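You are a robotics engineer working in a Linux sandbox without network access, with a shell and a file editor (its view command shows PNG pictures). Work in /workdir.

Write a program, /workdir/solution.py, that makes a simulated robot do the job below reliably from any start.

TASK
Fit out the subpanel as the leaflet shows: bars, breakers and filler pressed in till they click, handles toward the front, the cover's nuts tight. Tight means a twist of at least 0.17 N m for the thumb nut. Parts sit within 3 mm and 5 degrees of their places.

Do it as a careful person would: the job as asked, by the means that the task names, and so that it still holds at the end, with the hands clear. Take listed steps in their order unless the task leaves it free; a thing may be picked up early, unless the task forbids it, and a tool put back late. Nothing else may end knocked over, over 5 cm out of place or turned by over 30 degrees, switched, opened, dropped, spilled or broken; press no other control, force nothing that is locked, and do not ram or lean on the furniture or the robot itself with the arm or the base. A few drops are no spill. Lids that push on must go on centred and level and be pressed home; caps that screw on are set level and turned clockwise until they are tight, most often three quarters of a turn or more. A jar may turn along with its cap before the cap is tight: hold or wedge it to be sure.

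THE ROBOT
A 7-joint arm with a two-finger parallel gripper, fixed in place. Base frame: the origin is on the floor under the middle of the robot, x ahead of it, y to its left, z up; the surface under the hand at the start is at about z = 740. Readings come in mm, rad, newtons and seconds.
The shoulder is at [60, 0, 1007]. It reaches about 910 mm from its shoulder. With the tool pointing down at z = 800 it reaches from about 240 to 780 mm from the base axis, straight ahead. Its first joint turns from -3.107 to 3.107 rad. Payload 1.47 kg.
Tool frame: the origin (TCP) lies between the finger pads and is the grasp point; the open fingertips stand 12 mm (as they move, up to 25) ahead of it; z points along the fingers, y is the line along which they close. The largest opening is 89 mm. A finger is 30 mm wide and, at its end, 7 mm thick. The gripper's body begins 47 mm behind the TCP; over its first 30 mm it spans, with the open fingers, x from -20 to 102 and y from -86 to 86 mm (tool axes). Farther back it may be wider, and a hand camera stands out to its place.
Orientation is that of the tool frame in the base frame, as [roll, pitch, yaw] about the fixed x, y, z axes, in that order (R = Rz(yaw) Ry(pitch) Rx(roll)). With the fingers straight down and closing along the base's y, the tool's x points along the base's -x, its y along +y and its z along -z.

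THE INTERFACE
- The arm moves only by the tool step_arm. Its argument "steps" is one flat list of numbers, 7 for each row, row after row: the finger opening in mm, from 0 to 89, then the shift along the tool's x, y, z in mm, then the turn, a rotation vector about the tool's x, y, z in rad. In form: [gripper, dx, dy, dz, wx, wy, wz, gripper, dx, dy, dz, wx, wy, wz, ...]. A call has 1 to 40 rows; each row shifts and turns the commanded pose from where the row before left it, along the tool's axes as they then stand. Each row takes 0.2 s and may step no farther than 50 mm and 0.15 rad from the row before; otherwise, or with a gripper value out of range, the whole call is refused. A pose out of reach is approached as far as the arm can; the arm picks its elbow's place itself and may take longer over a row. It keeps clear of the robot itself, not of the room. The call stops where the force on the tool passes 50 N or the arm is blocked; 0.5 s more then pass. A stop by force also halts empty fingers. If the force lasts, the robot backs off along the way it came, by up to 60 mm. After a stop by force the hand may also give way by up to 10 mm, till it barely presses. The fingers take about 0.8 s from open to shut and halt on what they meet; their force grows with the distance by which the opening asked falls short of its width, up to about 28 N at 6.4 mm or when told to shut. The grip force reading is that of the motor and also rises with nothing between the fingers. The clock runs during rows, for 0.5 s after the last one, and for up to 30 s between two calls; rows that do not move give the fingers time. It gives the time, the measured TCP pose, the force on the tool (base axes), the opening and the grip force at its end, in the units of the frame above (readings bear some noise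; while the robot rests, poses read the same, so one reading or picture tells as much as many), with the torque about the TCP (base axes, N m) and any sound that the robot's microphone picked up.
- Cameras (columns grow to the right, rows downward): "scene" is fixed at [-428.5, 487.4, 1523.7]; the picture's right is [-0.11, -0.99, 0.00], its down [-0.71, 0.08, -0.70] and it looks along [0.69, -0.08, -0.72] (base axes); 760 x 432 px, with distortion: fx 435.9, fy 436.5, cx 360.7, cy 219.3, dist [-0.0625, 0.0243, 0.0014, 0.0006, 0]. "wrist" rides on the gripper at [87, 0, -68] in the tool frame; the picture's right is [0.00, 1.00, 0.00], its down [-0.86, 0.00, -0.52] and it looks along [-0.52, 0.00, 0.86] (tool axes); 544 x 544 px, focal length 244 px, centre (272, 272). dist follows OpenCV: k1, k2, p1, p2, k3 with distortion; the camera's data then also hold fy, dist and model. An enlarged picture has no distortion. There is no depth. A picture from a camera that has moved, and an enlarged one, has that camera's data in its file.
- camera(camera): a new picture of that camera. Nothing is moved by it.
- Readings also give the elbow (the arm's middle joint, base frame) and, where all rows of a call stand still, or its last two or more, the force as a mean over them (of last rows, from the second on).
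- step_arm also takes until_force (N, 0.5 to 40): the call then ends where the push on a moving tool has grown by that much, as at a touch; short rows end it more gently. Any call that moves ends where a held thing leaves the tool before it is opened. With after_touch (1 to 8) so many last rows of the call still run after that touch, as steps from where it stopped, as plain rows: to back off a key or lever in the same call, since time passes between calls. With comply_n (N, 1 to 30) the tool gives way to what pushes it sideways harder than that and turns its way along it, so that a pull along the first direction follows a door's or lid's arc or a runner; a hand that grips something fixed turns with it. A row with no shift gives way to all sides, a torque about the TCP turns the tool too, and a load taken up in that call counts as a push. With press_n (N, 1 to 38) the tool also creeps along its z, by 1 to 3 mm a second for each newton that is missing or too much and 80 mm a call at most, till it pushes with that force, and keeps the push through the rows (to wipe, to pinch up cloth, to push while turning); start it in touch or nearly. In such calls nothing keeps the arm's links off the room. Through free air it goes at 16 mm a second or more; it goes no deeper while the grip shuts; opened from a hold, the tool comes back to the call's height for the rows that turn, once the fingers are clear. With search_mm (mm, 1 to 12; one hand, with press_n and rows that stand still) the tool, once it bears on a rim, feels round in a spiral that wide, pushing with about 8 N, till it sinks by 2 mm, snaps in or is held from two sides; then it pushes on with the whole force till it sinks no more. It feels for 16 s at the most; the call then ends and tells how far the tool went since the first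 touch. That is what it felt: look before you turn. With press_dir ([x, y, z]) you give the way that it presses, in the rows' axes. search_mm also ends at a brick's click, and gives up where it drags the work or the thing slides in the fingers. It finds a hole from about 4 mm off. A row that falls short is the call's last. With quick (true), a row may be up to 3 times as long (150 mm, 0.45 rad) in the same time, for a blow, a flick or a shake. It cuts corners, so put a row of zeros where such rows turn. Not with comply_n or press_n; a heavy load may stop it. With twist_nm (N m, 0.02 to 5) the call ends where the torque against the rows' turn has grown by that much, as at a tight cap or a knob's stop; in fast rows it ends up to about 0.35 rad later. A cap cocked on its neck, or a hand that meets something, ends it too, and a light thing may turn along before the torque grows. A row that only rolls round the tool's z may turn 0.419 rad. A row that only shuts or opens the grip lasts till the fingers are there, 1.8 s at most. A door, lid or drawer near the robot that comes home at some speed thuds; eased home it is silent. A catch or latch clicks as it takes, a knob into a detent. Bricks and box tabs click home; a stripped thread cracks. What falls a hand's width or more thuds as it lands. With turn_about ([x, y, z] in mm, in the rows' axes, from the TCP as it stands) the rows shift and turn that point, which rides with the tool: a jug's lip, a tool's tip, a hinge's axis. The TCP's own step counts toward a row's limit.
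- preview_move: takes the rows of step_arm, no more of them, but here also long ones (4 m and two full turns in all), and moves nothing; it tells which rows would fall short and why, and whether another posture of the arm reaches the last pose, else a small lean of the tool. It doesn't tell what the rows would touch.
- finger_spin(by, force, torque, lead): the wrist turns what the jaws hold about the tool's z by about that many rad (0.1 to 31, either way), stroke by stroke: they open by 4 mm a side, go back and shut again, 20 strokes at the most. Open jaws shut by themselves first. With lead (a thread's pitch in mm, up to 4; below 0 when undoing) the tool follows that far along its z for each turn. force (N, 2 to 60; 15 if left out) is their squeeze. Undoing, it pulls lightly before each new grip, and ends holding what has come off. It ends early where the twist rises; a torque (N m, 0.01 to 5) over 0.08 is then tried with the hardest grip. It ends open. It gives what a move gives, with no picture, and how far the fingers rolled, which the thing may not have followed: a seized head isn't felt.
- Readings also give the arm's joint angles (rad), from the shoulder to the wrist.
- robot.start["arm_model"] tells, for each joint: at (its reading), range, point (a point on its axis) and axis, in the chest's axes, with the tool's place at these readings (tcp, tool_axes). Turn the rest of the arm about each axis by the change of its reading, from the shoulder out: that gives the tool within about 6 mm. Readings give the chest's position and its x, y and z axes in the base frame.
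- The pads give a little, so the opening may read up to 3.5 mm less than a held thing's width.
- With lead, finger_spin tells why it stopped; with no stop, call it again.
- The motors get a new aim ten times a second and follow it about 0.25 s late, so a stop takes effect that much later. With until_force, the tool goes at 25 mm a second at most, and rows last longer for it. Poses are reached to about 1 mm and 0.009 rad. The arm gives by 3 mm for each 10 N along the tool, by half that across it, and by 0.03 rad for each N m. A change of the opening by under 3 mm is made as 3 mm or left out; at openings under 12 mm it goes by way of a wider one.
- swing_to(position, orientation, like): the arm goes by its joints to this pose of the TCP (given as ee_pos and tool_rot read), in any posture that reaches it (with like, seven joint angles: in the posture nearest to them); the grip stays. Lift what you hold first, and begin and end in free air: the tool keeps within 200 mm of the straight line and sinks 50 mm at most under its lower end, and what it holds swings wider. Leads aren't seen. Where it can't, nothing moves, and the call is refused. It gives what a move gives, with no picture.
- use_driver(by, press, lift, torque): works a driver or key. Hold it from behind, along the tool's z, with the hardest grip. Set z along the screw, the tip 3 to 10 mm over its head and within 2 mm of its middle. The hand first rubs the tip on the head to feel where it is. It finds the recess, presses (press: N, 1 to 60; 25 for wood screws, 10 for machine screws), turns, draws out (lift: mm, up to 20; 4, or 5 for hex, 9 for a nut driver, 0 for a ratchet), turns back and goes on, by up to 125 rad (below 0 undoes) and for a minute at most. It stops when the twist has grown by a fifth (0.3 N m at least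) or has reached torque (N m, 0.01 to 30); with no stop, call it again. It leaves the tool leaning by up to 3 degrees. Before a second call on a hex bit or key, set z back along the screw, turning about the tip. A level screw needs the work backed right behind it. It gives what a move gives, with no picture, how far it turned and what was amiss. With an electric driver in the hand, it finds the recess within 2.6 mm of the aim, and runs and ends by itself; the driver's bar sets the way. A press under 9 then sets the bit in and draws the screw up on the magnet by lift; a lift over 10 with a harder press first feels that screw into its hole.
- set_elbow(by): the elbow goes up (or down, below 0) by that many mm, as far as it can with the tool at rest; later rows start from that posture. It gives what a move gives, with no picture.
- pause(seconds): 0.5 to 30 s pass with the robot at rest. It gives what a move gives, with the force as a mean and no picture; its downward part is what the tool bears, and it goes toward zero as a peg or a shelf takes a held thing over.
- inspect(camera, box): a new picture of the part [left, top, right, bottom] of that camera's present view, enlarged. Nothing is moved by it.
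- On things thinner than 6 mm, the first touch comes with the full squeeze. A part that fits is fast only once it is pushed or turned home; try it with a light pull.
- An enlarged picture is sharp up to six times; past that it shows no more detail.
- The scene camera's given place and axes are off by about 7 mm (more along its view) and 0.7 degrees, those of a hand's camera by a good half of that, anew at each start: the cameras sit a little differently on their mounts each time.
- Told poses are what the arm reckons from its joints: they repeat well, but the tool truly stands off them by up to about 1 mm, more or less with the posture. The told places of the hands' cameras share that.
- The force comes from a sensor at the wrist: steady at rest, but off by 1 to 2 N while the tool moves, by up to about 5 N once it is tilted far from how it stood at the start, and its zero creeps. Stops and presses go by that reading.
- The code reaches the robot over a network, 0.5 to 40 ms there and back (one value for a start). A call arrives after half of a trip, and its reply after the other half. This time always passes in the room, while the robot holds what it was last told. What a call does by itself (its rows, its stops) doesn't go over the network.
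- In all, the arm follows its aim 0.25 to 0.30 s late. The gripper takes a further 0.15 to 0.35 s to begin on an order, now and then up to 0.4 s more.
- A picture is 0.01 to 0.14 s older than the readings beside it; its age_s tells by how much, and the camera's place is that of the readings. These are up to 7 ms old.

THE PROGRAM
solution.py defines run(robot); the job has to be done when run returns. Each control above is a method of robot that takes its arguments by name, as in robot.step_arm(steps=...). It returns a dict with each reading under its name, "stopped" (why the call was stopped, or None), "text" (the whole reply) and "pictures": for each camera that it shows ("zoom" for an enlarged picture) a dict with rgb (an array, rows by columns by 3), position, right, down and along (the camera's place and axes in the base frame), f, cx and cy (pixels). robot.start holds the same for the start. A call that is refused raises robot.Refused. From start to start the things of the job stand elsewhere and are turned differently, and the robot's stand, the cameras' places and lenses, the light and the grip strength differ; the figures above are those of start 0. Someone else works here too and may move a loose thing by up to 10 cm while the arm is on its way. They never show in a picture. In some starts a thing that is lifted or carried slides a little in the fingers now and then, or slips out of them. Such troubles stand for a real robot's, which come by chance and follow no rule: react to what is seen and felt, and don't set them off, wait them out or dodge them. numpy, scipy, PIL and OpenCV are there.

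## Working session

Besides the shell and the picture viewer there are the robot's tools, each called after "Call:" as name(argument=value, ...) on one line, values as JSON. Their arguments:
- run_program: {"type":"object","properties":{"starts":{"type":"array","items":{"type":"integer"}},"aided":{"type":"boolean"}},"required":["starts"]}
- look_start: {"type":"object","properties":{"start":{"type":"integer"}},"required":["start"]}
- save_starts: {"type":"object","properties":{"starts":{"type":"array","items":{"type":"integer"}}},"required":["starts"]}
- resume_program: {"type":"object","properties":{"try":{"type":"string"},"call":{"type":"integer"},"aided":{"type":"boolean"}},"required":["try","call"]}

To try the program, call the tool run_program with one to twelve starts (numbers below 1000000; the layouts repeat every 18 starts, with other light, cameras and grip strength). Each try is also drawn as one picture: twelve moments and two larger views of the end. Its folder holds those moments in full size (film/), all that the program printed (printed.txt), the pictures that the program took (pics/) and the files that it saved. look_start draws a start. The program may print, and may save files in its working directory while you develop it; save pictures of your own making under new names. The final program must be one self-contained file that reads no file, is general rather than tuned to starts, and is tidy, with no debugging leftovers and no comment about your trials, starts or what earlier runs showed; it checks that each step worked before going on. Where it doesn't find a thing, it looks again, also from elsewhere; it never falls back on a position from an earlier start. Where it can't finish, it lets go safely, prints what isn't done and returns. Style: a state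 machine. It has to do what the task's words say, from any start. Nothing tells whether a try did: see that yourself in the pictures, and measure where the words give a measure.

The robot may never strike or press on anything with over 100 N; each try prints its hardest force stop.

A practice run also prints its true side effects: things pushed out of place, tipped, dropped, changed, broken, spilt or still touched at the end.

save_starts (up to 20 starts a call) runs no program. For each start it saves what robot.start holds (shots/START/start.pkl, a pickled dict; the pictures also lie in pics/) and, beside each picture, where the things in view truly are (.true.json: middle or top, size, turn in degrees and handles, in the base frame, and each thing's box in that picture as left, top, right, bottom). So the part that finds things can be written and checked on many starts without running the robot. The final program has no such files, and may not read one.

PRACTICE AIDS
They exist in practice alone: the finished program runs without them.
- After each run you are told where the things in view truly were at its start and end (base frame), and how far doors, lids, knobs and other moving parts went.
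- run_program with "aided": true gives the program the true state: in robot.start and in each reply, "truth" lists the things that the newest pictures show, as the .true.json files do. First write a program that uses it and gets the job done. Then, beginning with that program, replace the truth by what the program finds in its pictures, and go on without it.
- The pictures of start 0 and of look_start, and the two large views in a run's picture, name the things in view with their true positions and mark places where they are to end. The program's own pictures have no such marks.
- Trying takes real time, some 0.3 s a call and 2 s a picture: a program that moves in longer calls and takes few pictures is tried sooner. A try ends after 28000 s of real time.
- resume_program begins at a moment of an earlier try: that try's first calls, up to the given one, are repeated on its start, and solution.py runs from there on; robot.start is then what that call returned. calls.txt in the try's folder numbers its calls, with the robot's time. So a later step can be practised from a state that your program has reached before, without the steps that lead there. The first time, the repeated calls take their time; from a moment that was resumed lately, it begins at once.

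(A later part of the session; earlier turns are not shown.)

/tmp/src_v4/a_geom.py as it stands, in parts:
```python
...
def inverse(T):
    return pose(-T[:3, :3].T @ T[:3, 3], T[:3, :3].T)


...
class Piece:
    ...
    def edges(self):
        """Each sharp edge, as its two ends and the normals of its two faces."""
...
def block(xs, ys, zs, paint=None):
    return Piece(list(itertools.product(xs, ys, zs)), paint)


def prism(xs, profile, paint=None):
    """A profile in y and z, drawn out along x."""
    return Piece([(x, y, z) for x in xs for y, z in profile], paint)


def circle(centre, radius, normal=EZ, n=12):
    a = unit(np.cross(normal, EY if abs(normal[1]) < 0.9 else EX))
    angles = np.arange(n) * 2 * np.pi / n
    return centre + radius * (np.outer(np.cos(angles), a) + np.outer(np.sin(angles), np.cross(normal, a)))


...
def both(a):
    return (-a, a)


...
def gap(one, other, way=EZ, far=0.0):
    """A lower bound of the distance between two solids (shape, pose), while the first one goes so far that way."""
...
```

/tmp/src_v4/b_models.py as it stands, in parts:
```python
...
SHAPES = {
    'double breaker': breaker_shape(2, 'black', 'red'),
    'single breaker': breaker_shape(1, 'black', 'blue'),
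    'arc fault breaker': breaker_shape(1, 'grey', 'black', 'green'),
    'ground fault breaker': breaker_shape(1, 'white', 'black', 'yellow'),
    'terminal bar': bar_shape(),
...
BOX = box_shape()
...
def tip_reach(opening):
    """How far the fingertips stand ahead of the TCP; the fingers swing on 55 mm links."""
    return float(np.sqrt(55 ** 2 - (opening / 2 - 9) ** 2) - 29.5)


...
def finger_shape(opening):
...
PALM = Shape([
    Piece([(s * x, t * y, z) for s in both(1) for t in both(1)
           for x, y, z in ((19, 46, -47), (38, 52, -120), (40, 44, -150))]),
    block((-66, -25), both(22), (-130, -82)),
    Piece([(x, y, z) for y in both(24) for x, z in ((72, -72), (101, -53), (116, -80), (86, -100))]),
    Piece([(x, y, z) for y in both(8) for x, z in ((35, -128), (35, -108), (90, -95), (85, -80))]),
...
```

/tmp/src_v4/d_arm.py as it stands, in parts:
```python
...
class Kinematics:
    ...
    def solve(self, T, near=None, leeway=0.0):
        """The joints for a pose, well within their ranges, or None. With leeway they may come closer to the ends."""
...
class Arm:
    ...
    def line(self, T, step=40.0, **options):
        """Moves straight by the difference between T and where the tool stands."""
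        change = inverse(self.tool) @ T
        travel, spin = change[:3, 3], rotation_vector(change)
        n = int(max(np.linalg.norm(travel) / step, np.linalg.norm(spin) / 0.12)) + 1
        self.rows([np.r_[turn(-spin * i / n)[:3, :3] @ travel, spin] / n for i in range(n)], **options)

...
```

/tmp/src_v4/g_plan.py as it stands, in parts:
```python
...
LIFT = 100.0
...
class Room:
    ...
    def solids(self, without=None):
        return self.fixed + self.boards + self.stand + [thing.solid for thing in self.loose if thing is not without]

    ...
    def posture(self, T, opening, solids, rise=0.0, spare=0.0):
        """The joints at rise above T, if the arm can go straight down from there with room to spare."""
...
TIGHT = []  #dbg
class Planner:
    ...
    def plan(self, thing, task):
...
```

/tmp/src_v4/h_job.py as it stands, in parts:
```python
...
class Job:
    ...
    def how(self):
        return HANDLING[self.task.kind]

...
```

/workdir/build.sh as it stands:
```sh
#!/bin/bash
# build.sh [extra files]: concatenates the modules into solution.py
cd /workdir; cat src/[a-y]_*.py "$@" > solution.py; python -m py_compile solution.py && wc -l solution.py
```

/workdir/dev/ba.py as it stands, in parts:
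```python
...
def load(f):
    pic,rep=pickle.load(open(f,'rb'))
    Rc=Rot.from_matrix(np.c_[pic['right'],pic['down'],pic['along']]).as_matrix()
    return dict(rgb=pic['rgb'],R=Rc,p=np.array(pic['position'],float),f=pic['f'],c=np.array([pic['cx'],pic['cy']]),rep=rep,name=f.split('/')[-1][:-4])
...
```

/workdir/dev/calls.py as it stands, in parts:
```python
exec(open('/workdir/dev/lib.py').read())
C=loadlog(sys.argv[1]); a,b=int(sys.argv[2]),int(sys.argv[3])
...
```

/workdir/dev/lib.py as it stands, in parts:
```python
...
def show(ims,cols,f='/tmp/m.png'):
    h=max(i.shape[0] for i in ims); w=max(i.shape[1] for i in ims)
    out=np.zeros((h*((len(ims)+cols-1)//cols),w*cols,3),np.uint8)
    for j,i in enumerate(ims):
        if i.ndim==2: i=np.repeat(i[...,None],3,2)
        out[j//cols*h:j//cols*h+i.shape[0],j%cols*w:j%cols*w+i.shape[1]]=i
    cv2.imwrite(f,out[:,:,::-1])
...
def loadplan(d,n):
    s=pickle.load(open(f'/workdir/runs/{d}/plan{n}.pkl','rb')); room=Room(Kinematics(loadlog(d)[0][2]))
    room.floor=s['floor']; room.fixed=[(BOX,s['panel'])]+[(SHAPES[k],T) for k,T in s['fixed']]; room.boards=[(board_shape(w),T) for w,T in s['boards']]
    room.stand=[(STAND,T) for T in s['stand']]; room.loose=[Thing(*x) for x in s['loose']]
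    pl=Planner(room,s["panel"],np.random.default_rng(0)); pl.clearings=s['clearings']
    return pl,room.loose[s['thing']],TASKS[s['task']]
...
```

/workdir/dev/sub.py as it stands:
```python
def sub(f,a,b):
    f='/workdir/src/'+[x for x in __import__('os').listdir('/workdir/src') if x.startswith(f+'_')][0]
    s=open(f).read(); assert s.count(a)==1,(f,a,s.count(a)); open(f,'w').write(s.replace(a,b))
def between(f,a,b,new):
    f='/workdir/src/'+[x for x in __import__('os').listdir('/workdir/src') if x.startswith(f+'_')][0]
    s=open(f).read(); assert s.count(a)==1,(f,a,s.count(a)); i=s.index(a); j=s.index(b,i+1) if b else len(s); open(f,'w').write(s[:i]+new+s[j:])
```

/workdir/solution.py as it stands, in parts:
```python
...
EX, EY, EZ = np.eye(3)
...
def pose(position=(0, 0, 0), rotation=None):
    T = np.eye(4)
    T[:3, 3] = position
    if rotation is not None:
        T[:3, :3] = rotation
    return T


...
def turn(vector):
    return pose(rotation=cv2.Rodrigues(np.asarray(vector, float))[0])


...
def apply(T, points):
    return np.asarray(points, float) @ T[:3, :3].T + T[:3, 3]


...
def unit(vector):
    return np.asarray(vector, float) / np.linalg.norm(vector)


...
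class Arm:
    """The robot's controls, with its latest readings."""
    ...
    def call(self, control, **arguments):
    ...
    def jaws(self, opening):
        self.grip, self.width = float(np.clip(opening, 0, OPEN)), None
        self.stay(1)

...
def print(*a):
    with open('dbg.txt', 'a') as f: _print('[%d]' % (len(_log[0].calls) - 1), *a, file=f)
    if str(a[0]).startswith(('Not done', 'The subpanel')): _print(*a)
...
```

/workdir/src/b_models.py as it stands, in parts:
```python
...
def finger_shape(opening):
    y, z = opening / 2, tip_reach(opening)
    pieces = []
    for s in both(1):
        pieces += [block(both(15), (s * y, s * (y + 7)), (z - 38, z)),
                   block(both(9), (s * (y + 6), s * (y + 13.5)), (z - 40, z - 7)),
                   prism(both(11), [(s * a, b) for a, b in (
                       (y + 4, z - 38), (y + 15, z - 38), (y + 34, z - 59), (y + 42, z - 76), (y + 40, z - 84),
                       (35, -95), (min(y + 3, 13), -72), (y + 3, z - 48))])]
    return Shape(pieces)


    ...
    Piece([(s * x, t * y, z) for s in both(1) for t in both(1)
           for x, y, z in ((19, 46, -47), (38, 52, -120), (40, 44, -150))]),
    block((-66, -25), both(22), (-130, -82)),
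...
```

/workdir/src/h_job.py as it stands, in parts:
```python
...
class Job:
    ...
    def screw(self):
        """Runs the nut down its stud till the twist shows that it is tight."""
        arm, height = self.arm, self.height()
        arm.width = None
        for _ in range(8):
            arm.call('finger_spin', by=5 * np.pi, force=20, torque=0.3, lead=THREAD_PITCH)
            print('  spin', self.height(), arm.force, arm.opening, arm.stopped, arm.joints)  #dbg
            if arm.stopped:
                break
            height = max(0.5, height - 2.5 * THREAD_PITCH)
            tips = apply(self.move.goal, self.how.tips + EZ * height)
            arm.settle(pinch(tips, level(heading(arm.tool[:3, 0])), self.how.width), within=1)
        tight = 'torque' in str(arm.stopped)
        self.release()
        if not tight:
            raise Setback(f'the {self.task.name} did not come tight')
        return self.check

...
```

```bash
cd /workdir; ls dev; cat dev/log.py; cat src/a_geom.py | sed -n 1,251p
```

```text
ba.py
ba1.npy
base.py
calls.py
collect.py
drops.py
e1.py
inject.py
kin.py
lib.py
log.py
meas.py
mont.py
sub.py
sum.sh
x.py


# ---- dev logger
import pickle, time, traceback
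class Logged:
    def __init__(s, robot):
        s.r = robot; s.Refused = robot.Refused; s.start = robot.start; s.calls = [('start', {}, s.pack(robot.start))]
    def pack(s, rep):
        rep = dict(rep)
        rep['pictures'] = {k: dict(p, rgb=cv2.imencode('.png', np.ascontiguousarray(p['rgb'][..., :3]))[1]) for k, p in rep.get('pictures', {}).items()}
        return rep
    def __getattr__(s, name):
        def f(**kw):
            try:
                rep = getattr(s.r, name)(**kw)
            except s.Refused as e:
                s.calls.append((name, kw, str(e))); raise
            s.calls.append((name, kw, s.pack(rep)))
            return rep
        return f
_run = run
_print = print
_log = []
def print(*a):
    with open('dbg.txt', 'a') as f: _print('[%d]' % (len(_log[0].calls) - 1), *a, file=f)
    if str(a[0]).startswith(('Not done', 'The subpanel')): _print(*a)
def xyt(T): return np.r_[T[:3,3],heading(T[:3,0])/DEG]
def run(robot):
    np.set_printoptions(suppress=True, precision=2, linewidth=170)
    r = Logged(robot); _log[:] = [r]; t = time.process_time()
    try:
        _run(r)
    except Exception:
        _print(traceback.format_exc())
    finally:
        pickle.dump(r.calls, open('log.pkl', 'wb'))
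        _print('cpu', round(time.process_time() - t), 'calls', len(r.calls), 'pics', sum(1 for c in r.calls if isinstance(c[2], dict) and c[2]['pictures']))
_plan = Planner.plan
def _logged_plan(self, thing, task):
    r = self.room; t = time.process_time()
    name = lambda s: [k for k, v in SHAPES.items() if v is s][0]
    state = dict(panel=self.panel, clearings=self.clearings, floor=r.floor, fixed=[(name(s), T) for s, T in r.fixed[1:]], boards=[(s.high[0] - 10, T) for s, T in r.boards],
                 stand=[T for s, T in r.stand], loose=[(x.kind, x.pose.copy()) for x in r.loose], thing=r.loose.index(thing), task=TASKS.index(task))
    pickle.dump(state, open('plan%d.pkl' % (len(_log[0].calls) - 1), 'wb'))
    return _plan(self, thing, task)
Planner.plan = _logged_plan
def _dump(name, x): pickle.dump(x, open('%s%d.pkl' % (name, len(_log[0].calls) - 1), 'wb'))
"""Fits out the kitchen subpanel as its leaflet shows.

The hand's camera finds the box and the parts by fitting their shapes to its pictures. A state
machine then takes the parts in the leaflet's order: it looks at a part, stands it up or brings
it within reach if need be, takes it, measures how it sits in the fingers, and presses it in
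till it clicks (or, for a nut, runs it down till it is tight).

Lengths are in mm, angles in rad; a pose is a 4 x 4 matrix. The panel frame has its origin on
the bench under the middle of the box, x along the slots from 1 to 8, y to the back, z up.
"""
import itertools
from collections import Counter
from dataclasses import dataclass, replace
from functools import cached_property, lru_cache

import cv2
import numpy as np
from scipy import ndimage
from scipy.optimize import least_squares
from scipy.spatial import ConvexHull
from scipy.spatial.transform import Rotation

# ---------------------------------------------------------------- poses

EX, EY, EZ = np.eye(3)
DEG = np.pi / 180


def pose(position=(0, 0, 0), rotation=None):
    T = np.eye(4)
    T[:3, 3] = position
    if rotation is not None:
        T[:3, :3] = rotation
    return T


def shift(x=0.0, y=0.0, z=0.0):
    return pose((x, y, z))


def turn(vector):
    return pose(rotation=cv2.Rodrigues(np.asarray(vector, float))[0])


def flat(x, y, z, yaw):
    return shift(x, y, z) @ turn(EZ * yaw)


def inverse(T):
    return pose(-T[:3, :3].T @ T[:3, 3], T[:3, :3].T)


def apply(T, points):
    return np.asarray(points, float) @ T[:3, :3].T + T[:3, 3]


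def twist(six):
    """The pose made of a shift and a rotation vector."""
    return shift(*six[:3]) @ turn(six[3:])


def rotation_vector(T):
    return Rotation.from_matrix(T[:3, :3]).as_rotvec()


def unit(vector):
    return np.asarray(vector, float) / np.linalg.norm(vector)


def heading(vector):
    return np.arctan2(vector[1], vector[0])


def level(angle):
    return np.array([np.cos(angle), np.sin(angle), 0.0])


def leaning(side, lean=0.0):
    """The hand with its camera toward the level vector side; lean > 0 tips the camera down."""
    z = -EZ * np.cos(lean) - side * np.sin(lean)
    x = side * np.cos(lean) - EZ * np.sin(lean)
    return pose(rotation=np.c_[x, np.cross(z, x), z])


def way_up(across):
    """The steepest direction that is square to another."""
    return unit(EZ - across * across[2])


def moved(T, vector):
    return shift(*vector) @ T


def ramp(x, zero, one):
    return np.clip((x - zero) / (one - zero), 0, 1)


# ---------------------------------------------------------------- shapes

class Piece:
    """A convex solid, given by its corners."""

    def __init__(self, corners, paint=None):
        self.corners = np.asarray(corners, float)
        self.paint = paint
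        self.hull = ConvexHull(self.corners)
        self.planes = np.unique(self.hull.equations.round(5), axis=0)
        self.low, self.high = self.corners.min(0), self.corners.max(0)

    def edges(self):
        """Each sharp edge, as its two ends and the normals of its two faces."""
        hull = self.hull
        for i, (face, others) in enumerate(zip(hull.simplices, hull.neighbors)):
            for k, j in enumerate(others):
                normals = hull.equations[[i, j], :3]
                if i < j and normals[0] @ normals[1] < 0.999:
                    yield (*self.corners[np.delete(face, k)], *normals)

    def hides(self, eye, points):
        """Whether the solid lies between the eye and each point."""
        start = self.planes[:, :3] @ eye + self.planes[:, 3] + 0.12
        slope = (points - eye) @ self.planes[:, :3].T
        t = -start / np.where(np.abs(slope) < 1e-9, 1e-9, slope)
        enter = np.where(slope < 0, t, 0).max(1)
        leave = np.where(slope >= 0, t, 1).min(1)
        return np.maximum(enter, 0) < np.minimum(leave, 1)

    def distance(self, points):
        """A lower bound of each point's distance; below 0 inside."""
        faces = (points @ self.planes[:, :3].T + self.planes[:, 3]).max(1)
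        beyond = np.maximum(np.maximum(self.low - points, points - self.high), 0)
        return np.where(faces > 0, np.maximum(faces, np.linalg.norm(beyond, axis=1)), faces)


def block(xs, ys, zs, paint=None):
    return Piece(list(itertools.product(xs, ys, zs)), paint)


def prism(xs, profile, paint=None):
    """A profile in y and z, drawn out along x."""
    return Piece([(x, y, z) for x in xs for y, z in profile], paint)


def circle(centre, radius, normal=EZ, n=12):
    a = unit(np.cross(normal, EY if abs(normal[1]) < 0.9 else EX))
    angles = np.arange(n) * 2 * np.pi / n
    return centre + radius * (np.outer(np.cos(angles), a) + np.outer(np.sin(angles), np.cross(normal, a)))


def rectangle(xs, ys, z):
    return np.array([(xs[0], ys[0], z), (xs[1], ys[0], z), (xs[1], ys[1], z), (xs[0], ys[1], z)], float)


def both(a):
    return (-a, a)


@dataclass
class Mark:
    """A flat, convex patch on a surface: a label, a hole, a screw's head."""
    outline: np.ndarray
    normal: np.ndarray
    paint: str = None
    weight: float = 1.0


TONES = {'black': -1, 'white': 1, 'light': 1}


class Shape:
    """Solid pieces and marks, with sample points along the edges that a camera can make out.

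    Pieces without a paint only hide things and stand in the way."""

    def __init__(self, pieces, marks=(), step=2.5):
        self.pieces, self.marks = pieces, marks
        self.corners = np.vstack([p.corners for p in pieces])
        self.low, self.high = self.corners.min(0), self.corners.max(0)
        self.middle, self.radius = (self.low + self.high) / 2, np.linalg.norm(self.high - self.low) / 2
        lines = [(a, b, left, right, left + right, 1.0, p.paint, True)
                 for p in pieces if p.paint for a, b, left, right in p.edges() if np.linalg.norm(b - a) > 2.5]
        lines += [(a, b, m.normal, m.normal, (a + b) / 2 - m.outline.mean(0), m.weight, m.paint, False)
                  for m in marks for a, b in zip(m.outline, np.roll(m.outline, 1, 0))]
        rows = []
        for a, b, left, right, outward, weight, paint, solid in lines:
            n = max(1, round(np.linalg.norm(b - a) / step))
            rows += [np.r_[a + (b - a) * (i + 0.5) / n, unit(b - a), left, right, unit(outward),
                           weight, TONES.get(paint, 0), solid] for i in range(n)]
        rows = np.array(rows).reshape(-1, 18)
        self.points, self.tangents, self.left, self.right, self.outward = np.split(rows[:, :15], 5, axis=1)
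        self.weights, self.tones, self.solid = rows[:, 15], rows[:, 16], rows[:, 17] > 0

    def hides(self, eye, points):
        hidden = np.zeros(len(points), bool)
        for piece in self.pieces:
            hidden |= piece.hides(eye, points)
        return hidden

    def distance(self, points):
        return np.min([piece.distance(points) for piece in self.pieces], axis=0)

    @cached_property
    def swatches(self):
        """For each paint, points well within the faces that show it, and the normals there."""
        faces = [(mark.paint, mark.outline, mark.normal) for mark in self.marks]
        faces += [(piece.paint, piece.corners[np.abs(piece.corners @ plane[:3] + plane[3]) < 0.01], plane[:3])
                  for piece in self.pieces for plane in piece.planes]
        found = {}
        for paint, face, normal in faces:
            if paint and np.sort(np.ptp(face, axis=0))[1] > 3:
                offsets = face - face.mean(0)
                points = face.mean(0) + 0.8 * (offsets - np.clip(offsets, -4, 4))
                found.setdefault(paint, []).append(np.c_[points, np.tile(normal, (len(face), 1))])
        return {paint: np.split(np.vstack(rows), 2, axis=1) for paint, rows in found.items()}

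    @cached_property
    def sparse(self):
        """The numbers of a few edge samples that aren't buried, and some inner points, from the middle."""
        free = np.flatnonzero((self.distance(self.points + self.outward + 0.5 * self.left + 0.5 * self.right) > 0.2) & self.solid)
        body = self.pieces[0].corners
        inner = body.mean(0) + 0.7 * (body[::len(body) // 12 + 1] - body.mean(0))
        return free[np.linspace(0, len(free) - 1, 64).astype(int)], np.vstack([inner, body.mean(0)]) - self.middle

    @cached_property
    def hulls(self):
        """The pieces' corners as one array, and the normals of all their faces."""
        most = max(len(piece.corners) for piece in self.pieces)
        normals = np.vstack([piece.planes[:, :3] for piece in self.pieces])
        normals *= np.sign(normals @ (0.31, 0.57, 0.76))[:, None]
        return (np.array([np.resize(piece.corners, (most, 3)) for piece in self.pieces]),
                np.unique(normals.round(4), axis=0))


def gap(one, other, way=EZ, far=0.0):
    """A lower bound of the distance between two solids (shape, pose), while the first one goes so far that way."""
    (a, A), (b, B) = one, other
    apart = apply(B, b.middle) - apply(A, a.middle)
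    rough = np.linalg.norm(apart - way * np.clip(apart @ way, 0, far)) - a.radius - b.radius
    if rough > 25:
        return rough
    edges = np.cross(np.vstack([A[:3, :3].T, way])[:, None], np.vstack([B[:3, :3].T, way])).reshape(-1, 3)
    lengths = np.linalg.norm(edges, axis=1)
    axes = np.vstack([a.hulls[1] @ A[:3, :3].T, b.hulls[1] @ B[:3, :3].T, edges[lengths > 0.01]])
    axes /= np.linalg.norm(axes, axis=1)[:, None]
    first, second = apply(A, a.hulls[0]) @ axes.T, apply(B, b.hulls[0]) @ axes.T
    low, high = first.min(1) + far * np.minimum(axes @ way, 0), first.max(1) + far * np.maximum(axes @ way, 0)
    return np.maximum(low[:, None] - second.max(1), second.min(1) - high[:, None]).max(2).min()


def lowest(shape, T):
    return apply(T, shape.corners)[:, 2].min()
```

```bash
cd /workdir; cat > /tmp/probe.py <<'E'

import pickle
def run(robot):
    arm = Arm(robot); k = arm.kinematics
    sc = robot.start['pictures']['scene']; eye = np.array(sc['position']); al = np.array(sc['along'])
    out = []
    for name in ('face', 'edge'):
        p = eye + al * 640 + np.array((0, 90, 0))
        x = unit(p - eye); z = unit(np.array((0.1, 1, 0)) - x * (x @ (0.1, 1, 0)))
        T = pose(p, np.c_[x, np.cross(z, x), z])
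        if name == 'edge': T = T @ turn(EZ * np.pi / 2)
        try:
            arm.call('swing_to', position=T[:3, 3].tolist(), orientation=Rotation.from_matrix(T[:3, :3]).as_euler('xyz').tolist())
        except NoWay as e:
            print(e); continue
        for g in (89, 50, 24, 0):
            arm.jaws(g); arm.call('pause', seconds=1)
            q = apply(arm.tool, (0, 0, -50)) - eye
            u = sc['cx'] + sc['f'] * (q @ sc['right']) / (q @ al); v = sc['cy'] + sc['f'] * (q @ sc['down']) / (q @ al)
            r = robot.inspect(camera='scene', box=[int(u - 75), int(v - 75), int(u + 75), int(v + 75)])
            out.append((name, arm.tool, arm.opening, r['pictures']['zoom']))
    pickle.dump(out, open('probe.pkl', 'wb'))
E
cat src/[a-d]_*.py /tmp/probe.py > solution.py; python -m py_compile solution.py
```

```text
(no output)
```

Call:
run_program(starts=[0])

```text
start 0: the program ran to its end; ended at 29 s after 26 calls; force stops 0; side effects: none; picture: runs/023_start0/film.png
truly, at the start (base frame, mm): panel cover middle [74.0, 633.0, 769.0], turned -135.0 degrees; terminal bar middle [148.0, 359.0, 745.0], turned -155.0 degrees; terminal bar middle [234.0, 305.0, 745.0], turned -97.0 degrees; double breaker middle [624.0, 235.0, 765.0], turned 19.0 degrees; arc fault breaker middle [368.0, 241.0, 774.0], turned -63.0 degrees; single breaker middle [558.0, 291.0, 774.0], turned -34.0 degrees; ground fault breaker middle [522.0, 158.0, 774.0], turned -51.0 degrees; single breaker middle [429.0, 201.0, 774.0], turned -23.0 degrees; arc fault breaker middle [523.0, 390.0, 774.0], turned -58.0 degrees; filler plate middle [547.0, 104.0, 750.0], turned 153.0 degrees; thumb nut middle [292.0, 180.0, 747.0], turned 8.0 degrees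; thumb nut middle [409.0, 114.0, 747.0], turned -67.0 degrees
truly, at the end (base frame, mm): panel cover middle [74.0, 633.0, 769.0], turned -135.0 degrees; terminal bar middle [148.0, 359.0, 745.0], turned -155.0 degrees; double breaker middle [624.0, 235.0, 765.0], turned 19.0 degrees; arc fault breaker middle [368.0, 241.0, 774.0], turned -63.0 degrees; single breaker middle [558.0, 291.0, 774.0], turned -34.0 degrees; ground fault breaker middle [522.0, 158.0, 774.0], turned -51.0 degrees; single breaker middle [429.0, 201.0, 774.0], turned -23.0 degrees; arc fault breaker middle [523.0, 390.0, 774.0], turned -58.0 degrees
```

```bash
cd /workdir; ./build.sh dev/log.py; cat > /tmp/a.py <<'E'
import sys; sys.path.insert(0,'/workdir/dev')
from lib import *
O=pickle.load(open('/workdir/runs/023_start0/probe.pkl','rb'))
ims=[]
for name,T,g,p in O:
    im=np.ascontiguousarray(p['rgb'][...,:3]); print(name,g,im.shape,p['f'])
    im=(255*(im/255.)**.6).astype(np.uint8)
    def pr(P):
        q=apply(T,P)-p['position']; return np.c_[p['cx']+p['f']*(q@p['right'])/(q@p['along']),p['cy']+p['f']*(q@p['down'])/(q@p['along'])]
    for sh in (finger_shape(round(g)),PALM):
        for pc in sh.pieces:
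            for a,b,*_ in pc.edges():
                u=pr([a,b]); cv2.line(im,tuple(u[0].round().astype(int).tolist()),tuple(u[1].round().astype(int).tolist()),(255,0,255),1,cv2.LINE_AA)
    ims.append(im)
show([ims[i] for i in (0,2)],2)
E
python /tmp/a.py
```

```text
2329 solution.py
face 88.8 (434, 760, 3) 1257.3
face 50.0 (434, 760, 3) 1257.3
face 24.0 (434, 760, 3) 1257.3
face 0.0 (434, 760, 3) 1257.3
edge 88.8 (434, 760, 3) 1257.3
edge 50.0 (434, 760, 3) 1257.3
edge 24.0 (434, 760, 3) 1257.3
edge 0.0 (434, 760, 3) 1257.3
```

View /tmp/m.png

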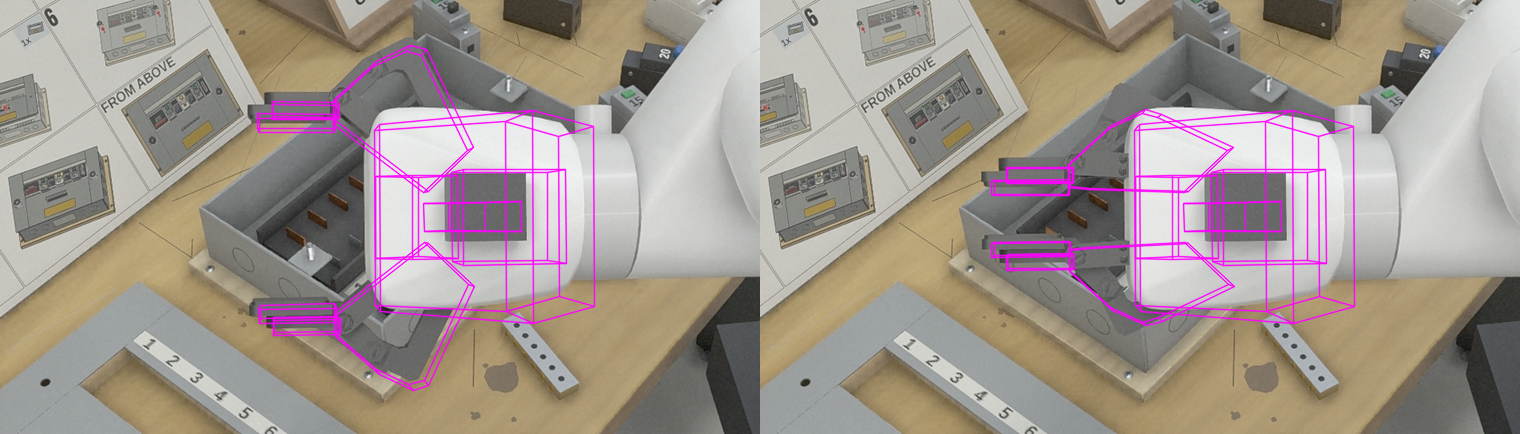

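```bash
cd /workdir; cat > /tmp/a.py <<'E'
import sys; sys.path.insert(0,'/workdir/dev')
from lib import *
O=pickle.load(open('/workdir/runs/023_start0/probe.pkl','rb'))
ims=[]; S=4
off=np.array([0,float(sys.argv[1]),float(sys.argv[2])])
for name,T,g,p in O[:4]:
    im=np.ascontiguousarray(p['rgb'][...,:3]); im=(255*(im/255.)**.55).astype(np.uint8)
    Y,Z=np.meshgrid(np.arange(-95*S,95*S)/S,np.arange(-110*S,32*S)/S)
    P=np.c_[np.full(Y.size,-9.),Y.ravel(),Z.ravel()]+off
    q=apply(T,P)-p['position']; u=np.c_[p['cx']+p['f']*(q@p['right'])/(q@p['along']),p['cy']+p['f']*(q@p['down'])/(q@p['along'])].astype(np.float32).reshape(*Y.shape,2)
    r=cv2.remap(im,u[...,0],u[...,1],cv2.INTER_CUBIC)
    for y in range(-90,91,10):
        for z in range(-100,31,10): cv2.circle(r,((y+95)*S,(z+110)*S),2 if (y%50==0 and z%50==0) else 1,(255,255,0) if (y%50==0 and z%50==0) else (0,255,255),-1)
    for pc in finger_shape(round(g)).pieces[:len(finger_shape(round(g)).pieces)//2]:
        h=cv2.convexHull(np.float32((pc.corners[:,1:]+(95,110))*S)).astype(np.int32); cv2.polylines(r,[h],True,(255,0,255),1,cv2.LINE_AA)
    ims.append(r)
show(ims,2)
E
python /tmp/a.py -4.5 4
```

```text
(no output)
```

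View /tmp/m.png

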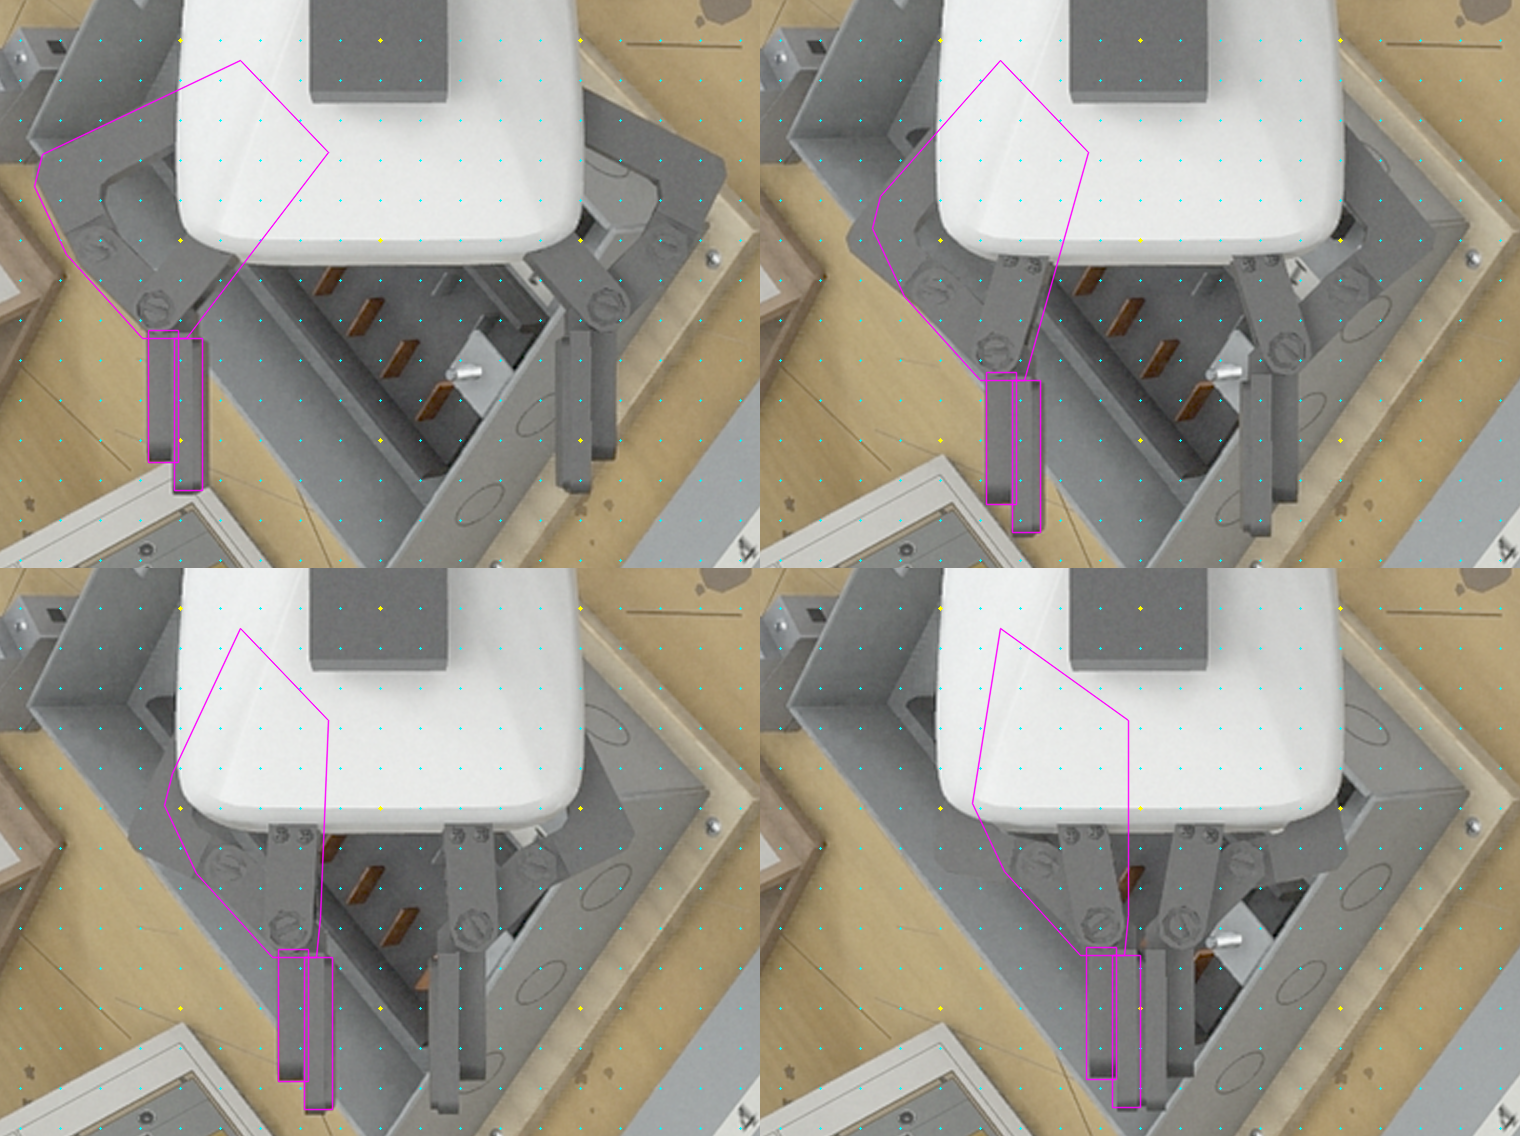

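```bash
cd /workdir; python - <<'E'
import sys; sys.path.insert(0,'/workdir/dev')
from sub import *
sub('b','''    y, z = opening / 2, tip_reach(opening)
    pieces = []
''','''    """The pad, its rib, the inner link and the bent outer link of each finger."""
    y, z = opening / 2, tip_reach(opening)
    swing = np.arcsin((y - 9) / 55)
    bend = [(35 + r * np.sin(swing + a), r * np.cos(swing + a) - 90.5) for r, a in ((58, 0.38), (56, 0.5))]
    links = ([(y + 4, z - 38), (y + 15, z - 38), (y + 33, z - 58), (35, -90), (min(y + 3, 13), -72), (y + 3, z - 48)],
             [(y + 26, z - 54), (y + 33, z - 58), *bend, (42, -92)])
    pieces = []
''')
sub('b','''                   block(both(9), (s * (y + 6), s * (y + 13.5)), (z - 40, z - 7)),
                   prism(both(11), [(s * a, b) for a, b in (
                       (y + 4, z - 38), (y + 15, z - 38), (y + 34, z - 59), (y + 42, z - 76), (y + 40, z - 84),
                       (35, -95), (min(y + 3, 13), -72), (y + 3, z - 48))])]
''','''                   block(both(9), (s * (y + 6), s * (y + 13.5)), (z - 40, z - 7))]
        pieces += [prism(both(11), [(s * a, b) for a, b in link]) for link in links]
''')
sub('b','((19, 46, -47), (38, 52, -120)','((19, 48, -47), (38, 52, -120)')
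E
cat > /tmp/a2.py <<'E'
import sys; sys.path.insert(0,'/workdir/dev')
from lib import *
O=pickle.load(open('/workdir/runs/023_start0/probe.pkl','rb'))
ims=[]; S=3
for k,(name,T,g,p) in enumerate(O):
    if k in (1,5,7): continue
    im=np.ascontiguousarray(p['rgb'][...,:3]); im=(255*(im/255.)**.55).astype(np.uint8)
    Y,Z=np.meshgrid(np.arange(-95*S,95*S)/S,np.arange(-110*S,32*S)/S)
    P=np.c_[np.full(Y.size,-9.),Y.ravel(),Z.ravel()]+(0,-4.5,4) if k<4 else np.c_[Y.ravel(),np.full(Y.size,g/2+25),Z.ravel()]+(-4.5,0,4)
    q=apply(T,P)-p['position']; u=np.c_[p['cx']+p['f']*(q@p['right'])/(q@p['along']),p['cy']+p['f']*(q@p['down'])/(q@p['along'])].astype(np.float32).reshape(*Y.shape,2)
    r=cv2.remap(im,u[...,0],u[...,1],cv2.INTER_CUBIC)
    for pc in finger_shape(round(g)).pieces[:len(finger_shape(round(g)).pieces)//2]+PALM.pieces[:1]:
        h=cv2.convexHull(np.float32((pc.corners[:,[1 if k<4 else 0,2]]+(95,110))*S)).astype(np.int32); cv2.polylines(r,[h],True,(255,0,255),1,cv2.LINE_AA)
    ims.append(r)
show(ims,3)
E
python /tmp/a2.py; grep -n "finger_shape" src/*.py | cut -c1-150
```

```text
src/b_models.py:116:def finger_shape(opening):
src/c_vision.py:72:        mask = self.draw(self.blank(), self.tool, finger_shape(self.opening))
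src/g_plan.py:28:        fingers, up = finger_shape(round(opening)), way_up(T[:3, 1])
src/g_plan.py:38:        shut = finger_shape(round(move.width)), move.thing.pose @ move.hold
src/g_plan.py:350:            cover, fingers = pad_cover(move.hold, grip.width, grip.face), finger_shape(round(grip.width) + 4)
src/g_plan.py:357:                        gap((finger_shape(move.opening), move.hand), thing.solid, way_up(move.hand[:3, 1]), LIFT) - 2.3)
src/g_plan.py:376:        thing, hold, shut = move.thing, move.hold, finger_shape(round(move.width))
src/g_plan.py:383:            if gap((finger_shape(round(move.width) + 4), hold), (thing.shape, np.eye(4)), up, LIFT) > 1.2:
```

View /tmp/m.png

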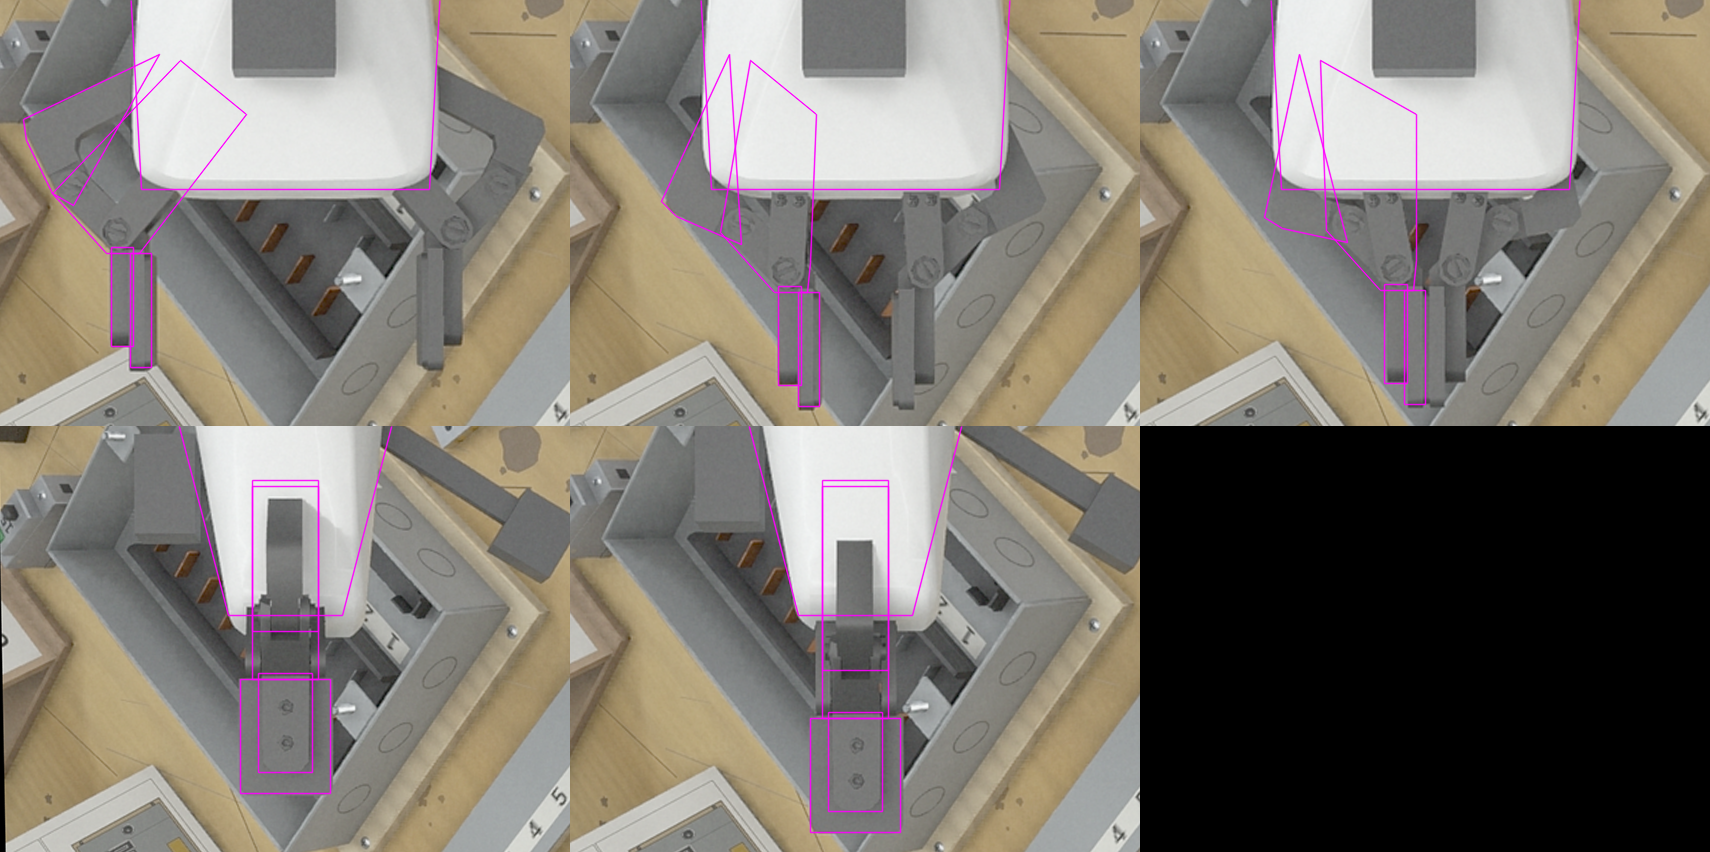

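```bash
cd /workdir; python - <<'E'
import sys; sys.path.insert(0,'/workdir/dev')
from sub import *
sub('b','''        pieces += [prism(both(11), [(s * a, b) for a, b in link]) for link in links]
''','''        pieces += [prism(both(x), [(s * a, b) for a, b in link]) for x, link in zip((13, 6.5), links)]
''')
sub('h','''            if arm.stopped:
                break
            height = max''','''            if arm.stopped:
                break
            arm.jaws(self.how.opening)
            height = max''')
E
cat > /tmp/a.py <<'E'
import sys; sys.path.insert(0,'/workdir/dev')
from lib import *
pl,th,task=loadplan('022_start14',484)
print(th.kind, inverse(pl.panel)@th.pose, th.middle)
for s in pl.room.solids(th):
    g=gap(th.solid,s)
    if g<60: print([k for k,v in SHAPES.items() if v is s[0]], s[0] is BOX, round(g,1), (inverse(pl.panel)@s[1])[:3,3], s[0].high)
print(np.linalg.norm((th.middle-pl.room.kinematics.shoulder)[:2]))
t=time.time(); m=pl.plan(th,task); print(m is not None,time.time()-t)
for merit,spare,move,grip,x in TIGHT:
    print(round(merit,1),round(spare,1),grip.width,x,pl.room.kinematics.solve(move.hand), pl.room.posture(move.hand,move.opening,pl.room.solids(th),LIFT,-1.8))
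E
python /tmp/a.py; cat src/e_scene.py | sed -n '/class BenchMap/,$p'
```

```text
arc fault breaker [[  0.006  -0.799   0.601 145.42 ]
 [ -0.174  -0.593  -0.786 173.131]
 [  0.985  -0.1    -0.143  21.818]
 [  0.      0.      0.      1.   ]] [595.256 502.927 757.571]
[] True 6.3 [0. 0. 0.] [155. 109.  83.]
[] False -16.0 [142.5  180.75   0.  ] [237.626 400.    275.   ]
[] False 59.0 [-372.5    129.828    0.   ] [457.493 400.    275.   ]
734.3935172047441
False 20.1856369972229
2.8 1.0 74.0 [-0.249 17.842  2.323  9.083  0.411 -0.02   0.064] None None
2.7 1.0 74.0 [-0.271 16.526  0.061 13.105  2.033  0.007  0.044] None None
2.6 1.0 74.0 [  0.41  -18.641  -0.028   8.303  -0.863  -0.036   0.035] None None
2.4 1.0 74.0 [  0.398 -17.692  -1.22   15.956  -1.138  -0.04    0.046] None None
2.4 1.0 74.0 [-0.254 16.848 -1.086 11.156 -0.781  0.026  0.044] None None
class BenchMap:
    """Where some views show bare bench, as a raster in the panel frame."""

    CELL, XS, YS = 2.5, (-620, 720), (-330, 340)

    def __init__(self, panel, views):
        self.panel, self.views = panel, views
        self.local = plan_grid(np.eye(4), self.XS, self.YS, self.CELL)
        self.bare = self.bare_at(3.0)

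    def bare_at(self, height):
        """How freely the views see the bench through each cell of a level plane."""
        pixels = [view.project(apply(self.panel, self.local + EZ * height)) for view in self.views]
        seen = np.array([sample(np.float32(~view.hand_mask(6)), p) > 0.99 for view, p in zip(self.views, pixels)])
        wood = np.array([sample(view.wood, p) for view, p in zip(self.views, pixels)]) * seen
        return np.float32(0.65 * wood.max(0) + 0.35 * wood.sum(0) / np.maximum(seen.sum(0), 1))

    def footprint(self, shape, T):
        """The cells under a shape at T."""
        cells = np.zeros(self.bare.shape, np.uint8)
        for piece in shape.pieces:
            corners = (apply(inverse(self.panel) @ T, piece.corners)[:, :2] - (self.XS[0], self.YS[0])) / self.CELL
            cv2.fillConvexPoly(cells, cv2.convexHull(np.int32(corners * 8)), 1, shift=3)
        return cells > 0

    def matches(self, shape, rest, most=12):
        """Poses at which the shape's footprint is covered and has bare bench round it."""
        half = int(shape.radius / self.CELL) + 4
        best, yaws = np.full(self.bare.shape, -1.0), np.zeros(self.bare.shape)
        padded = np.pad(self.bare_at(apply(rest, shape.pieces[0].corners)[:, 2].max()), half)
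        for yaw in np.arange(0, 360, 6) * DEG:
            inside = np.zeros((2 * half + 1,) * 2, np.uint8)
            for piece in shape.pieces:
                corners = apply(turn(EZ * yaw) @ rest, piece.corners)[:, :2] / self.CELL + half
                cv2.fillConvexPoly(inside, cv2.convexHull(np.int32(np.round(corners * 8))), 1, shift=3)
            ring = cv2.dilate(inside, np.ones((5, 5), np.uint8)) - inside
            inside = cv2.erode(inside, cv2.getStructuringElement(cv2.MORPH_CROSS, (3, 3)))
            score = cv2.matchTemplate(padded, np.float32(ring / ring.sum() - inside / inside.sum()), cv2.TM_CCORR)
            yaws[score > best] = yaw
            best = np.maximum(best, score)
        rows, columns = np.nonzero((best == ndimage.maximum_filter(best, 9)) & (best > 0.4))
        return [(best[i], self.panel @ flat(*self.local[i], yaws[i]) @ rest)
                for i in sorted(zip(rows, columns), key=lambda i: -best[i])[:most]]

    def bench(self, solids):
        """The cells of the bench, and those that some solids account for."""
        known = np.any([ndimage.binary_dilation(self.footprint(*solid), iterations=4) for solid in solids], axis=0)
        return ndimage.binary_closing((self.bare > 0.6) | known, np.ones((3, 3)), iterations=6), known

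    def depths(self, cells):
        """How far each cell lies within a region."""
        return cv2.distanceTransform(np.uint8(np.pad(cells, 1)), cv2.DIST_L2, 3)[1:-1, 1:-1] * self.CELL

    def clearings(self, solids):
        """Points of the bench, each with its distance from what is neither bare nor a solid, and from the edge."""
        bench = self.bench(solids)[0]
        widths, inland = self.depths(bench & ~self.leftovers(solids)), self.depths(ndimage.binary_fill_holes(bench))
        return (apply(self.panel, self.local[::6, ::6].reshape(-1, 3)),
                widths[::6, ::6].ravel(), inland[::6, ::6].ravel())

    def leftovers(self, solids):
        """The cells of the bench that are neither bare nor accounted for."""
        bench, known = self.bench(solids)
        return ndimage.binary_opening(ndimage.binary_fill_holes(bench) & ~known & (self.bare < 0.4), np.ones((3, 3)))

    def oddities(self, solids):
        """The middle of each patch of leftovers."""
        labels, count = ndimage.label(self.leftovers(solids))
        return [apply(self.panel, self.local[labels == label].mean(0)) for label in range(1, count + 1)]

    def boards(self):
        """The boards that lean behind the work, each as a wedge that is sure to hold it."""
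        x, y = self.local[..., 0], self.local[..., 1]
        covered = ndimage.binary_fill_holes((self.bare < 0.5) & (y > 118) & (y < 290))
        labels, count = ndimage.label(ndimage.binary_opening(covered, np.ones((7, 7))))
        wedges = []
        for cells in (labels == label for label in range(1, count + 1)):
            columns = np.flatnonzero(cells[(y[:, 0] > 235) & (y[:, 0] < 260)].any(0))
            if len(columns) * self.CELL < 120:
                continue
            front = np.c_[x[0, columns], y[cells[:, columns].argmax(0), 0]]
            lines = [np.polyfit(*front[[i, i + len(front) // 3]].T, 1) for i in range(0, len(front) // 2, 3)]
            slope, height = max(lines, key=lambda line: (abs(np.polyval(line, front[:, 0]) - front[:, 1]) < 4).sum())
            if abs(slope) < 0.5:
                left, right = front[[0, -1], 0]
                wedges.append((board_shape((right - left) * np.hypot(1, slope)),
                               self.panel @ flat(left, height + slope * left, 0, np.arctan(slope))))
        return wedges


def silhouette_gain(solid, views, explained):
    """How much more than bare bench the shape would account for in the views, in mm^2."""
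    gain = 0.0
    for view, done in zip(views, explained):
        fresh = (view.draw(view.blank(), solid[1], solid[0]) > 0) & (done == 0)
        distance = apply(inverse(view.camera), solid[1][:3, 3])[2]
        gain += (1 - 2 * view.wood[fresh]).sum() * (distance / view.f) ** 2
    return gain


def find_things(bench, wanted, fixed):
    """As many of the wanted kinds as the map's views show, among fixed solids."""
    wanted, found, views = list(wanted), [], bench.views
    explained = [np.uint8(view.hand_mask()) for view in views]
    for view, done in zip(views, explained):
        for shape, T in fixed:
            view.draw(done, T, shape)
    guesses = [(Thing(kind, T), score) for kind in dict.fromkeys(family(kind)[0] for kind in wanted)
               for rest in rests(kind) for score, T in bench.matches(SHAPES[kind], rest)]
    guesses.sort(key=lambda guess: -guess[1] ** 2 * silhouette_gain(guess[0].solid, views, explained))
    taken = np.any([bench.footprint(*solid) for solid in fixed], axis=0)
    for guess, _ in guesses:
        if not set(family(guess.kind)) & set(wanted) or taken[bench.footprint(*guess.solid)].mean() > 0.25:
            continue
        closest = sorted(views, key=lambda view: np.linalg.norm(view.camera[:3, 3] - guess.middle))[:5]
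        others = fixed + [thing.solid for thing in found]
        thing, fit = identify(guess, family(guess.kind), closest, others, 10 if guess.kind == 'panel cover' else 5)
        ok = thing.kind in wanted and confirmed(thing, fit, closest, others)
        DEBUG.append((thing, ok, _, fit.support, paint_match(thing, closest, others), [round(float((screw_match if 'bar' in thing.kind else paint_match)(Thing(k, t.pose), closest, others)), 2) for k in family(thing.kind) for t in twins(thing)]))  #dbg
        if ok:
            found.append(thing)
            wanted.remove(thing.kind)
            taken |= bench.footprint(*thing.solid)
    return found
DEBUG = []  #dbg
```

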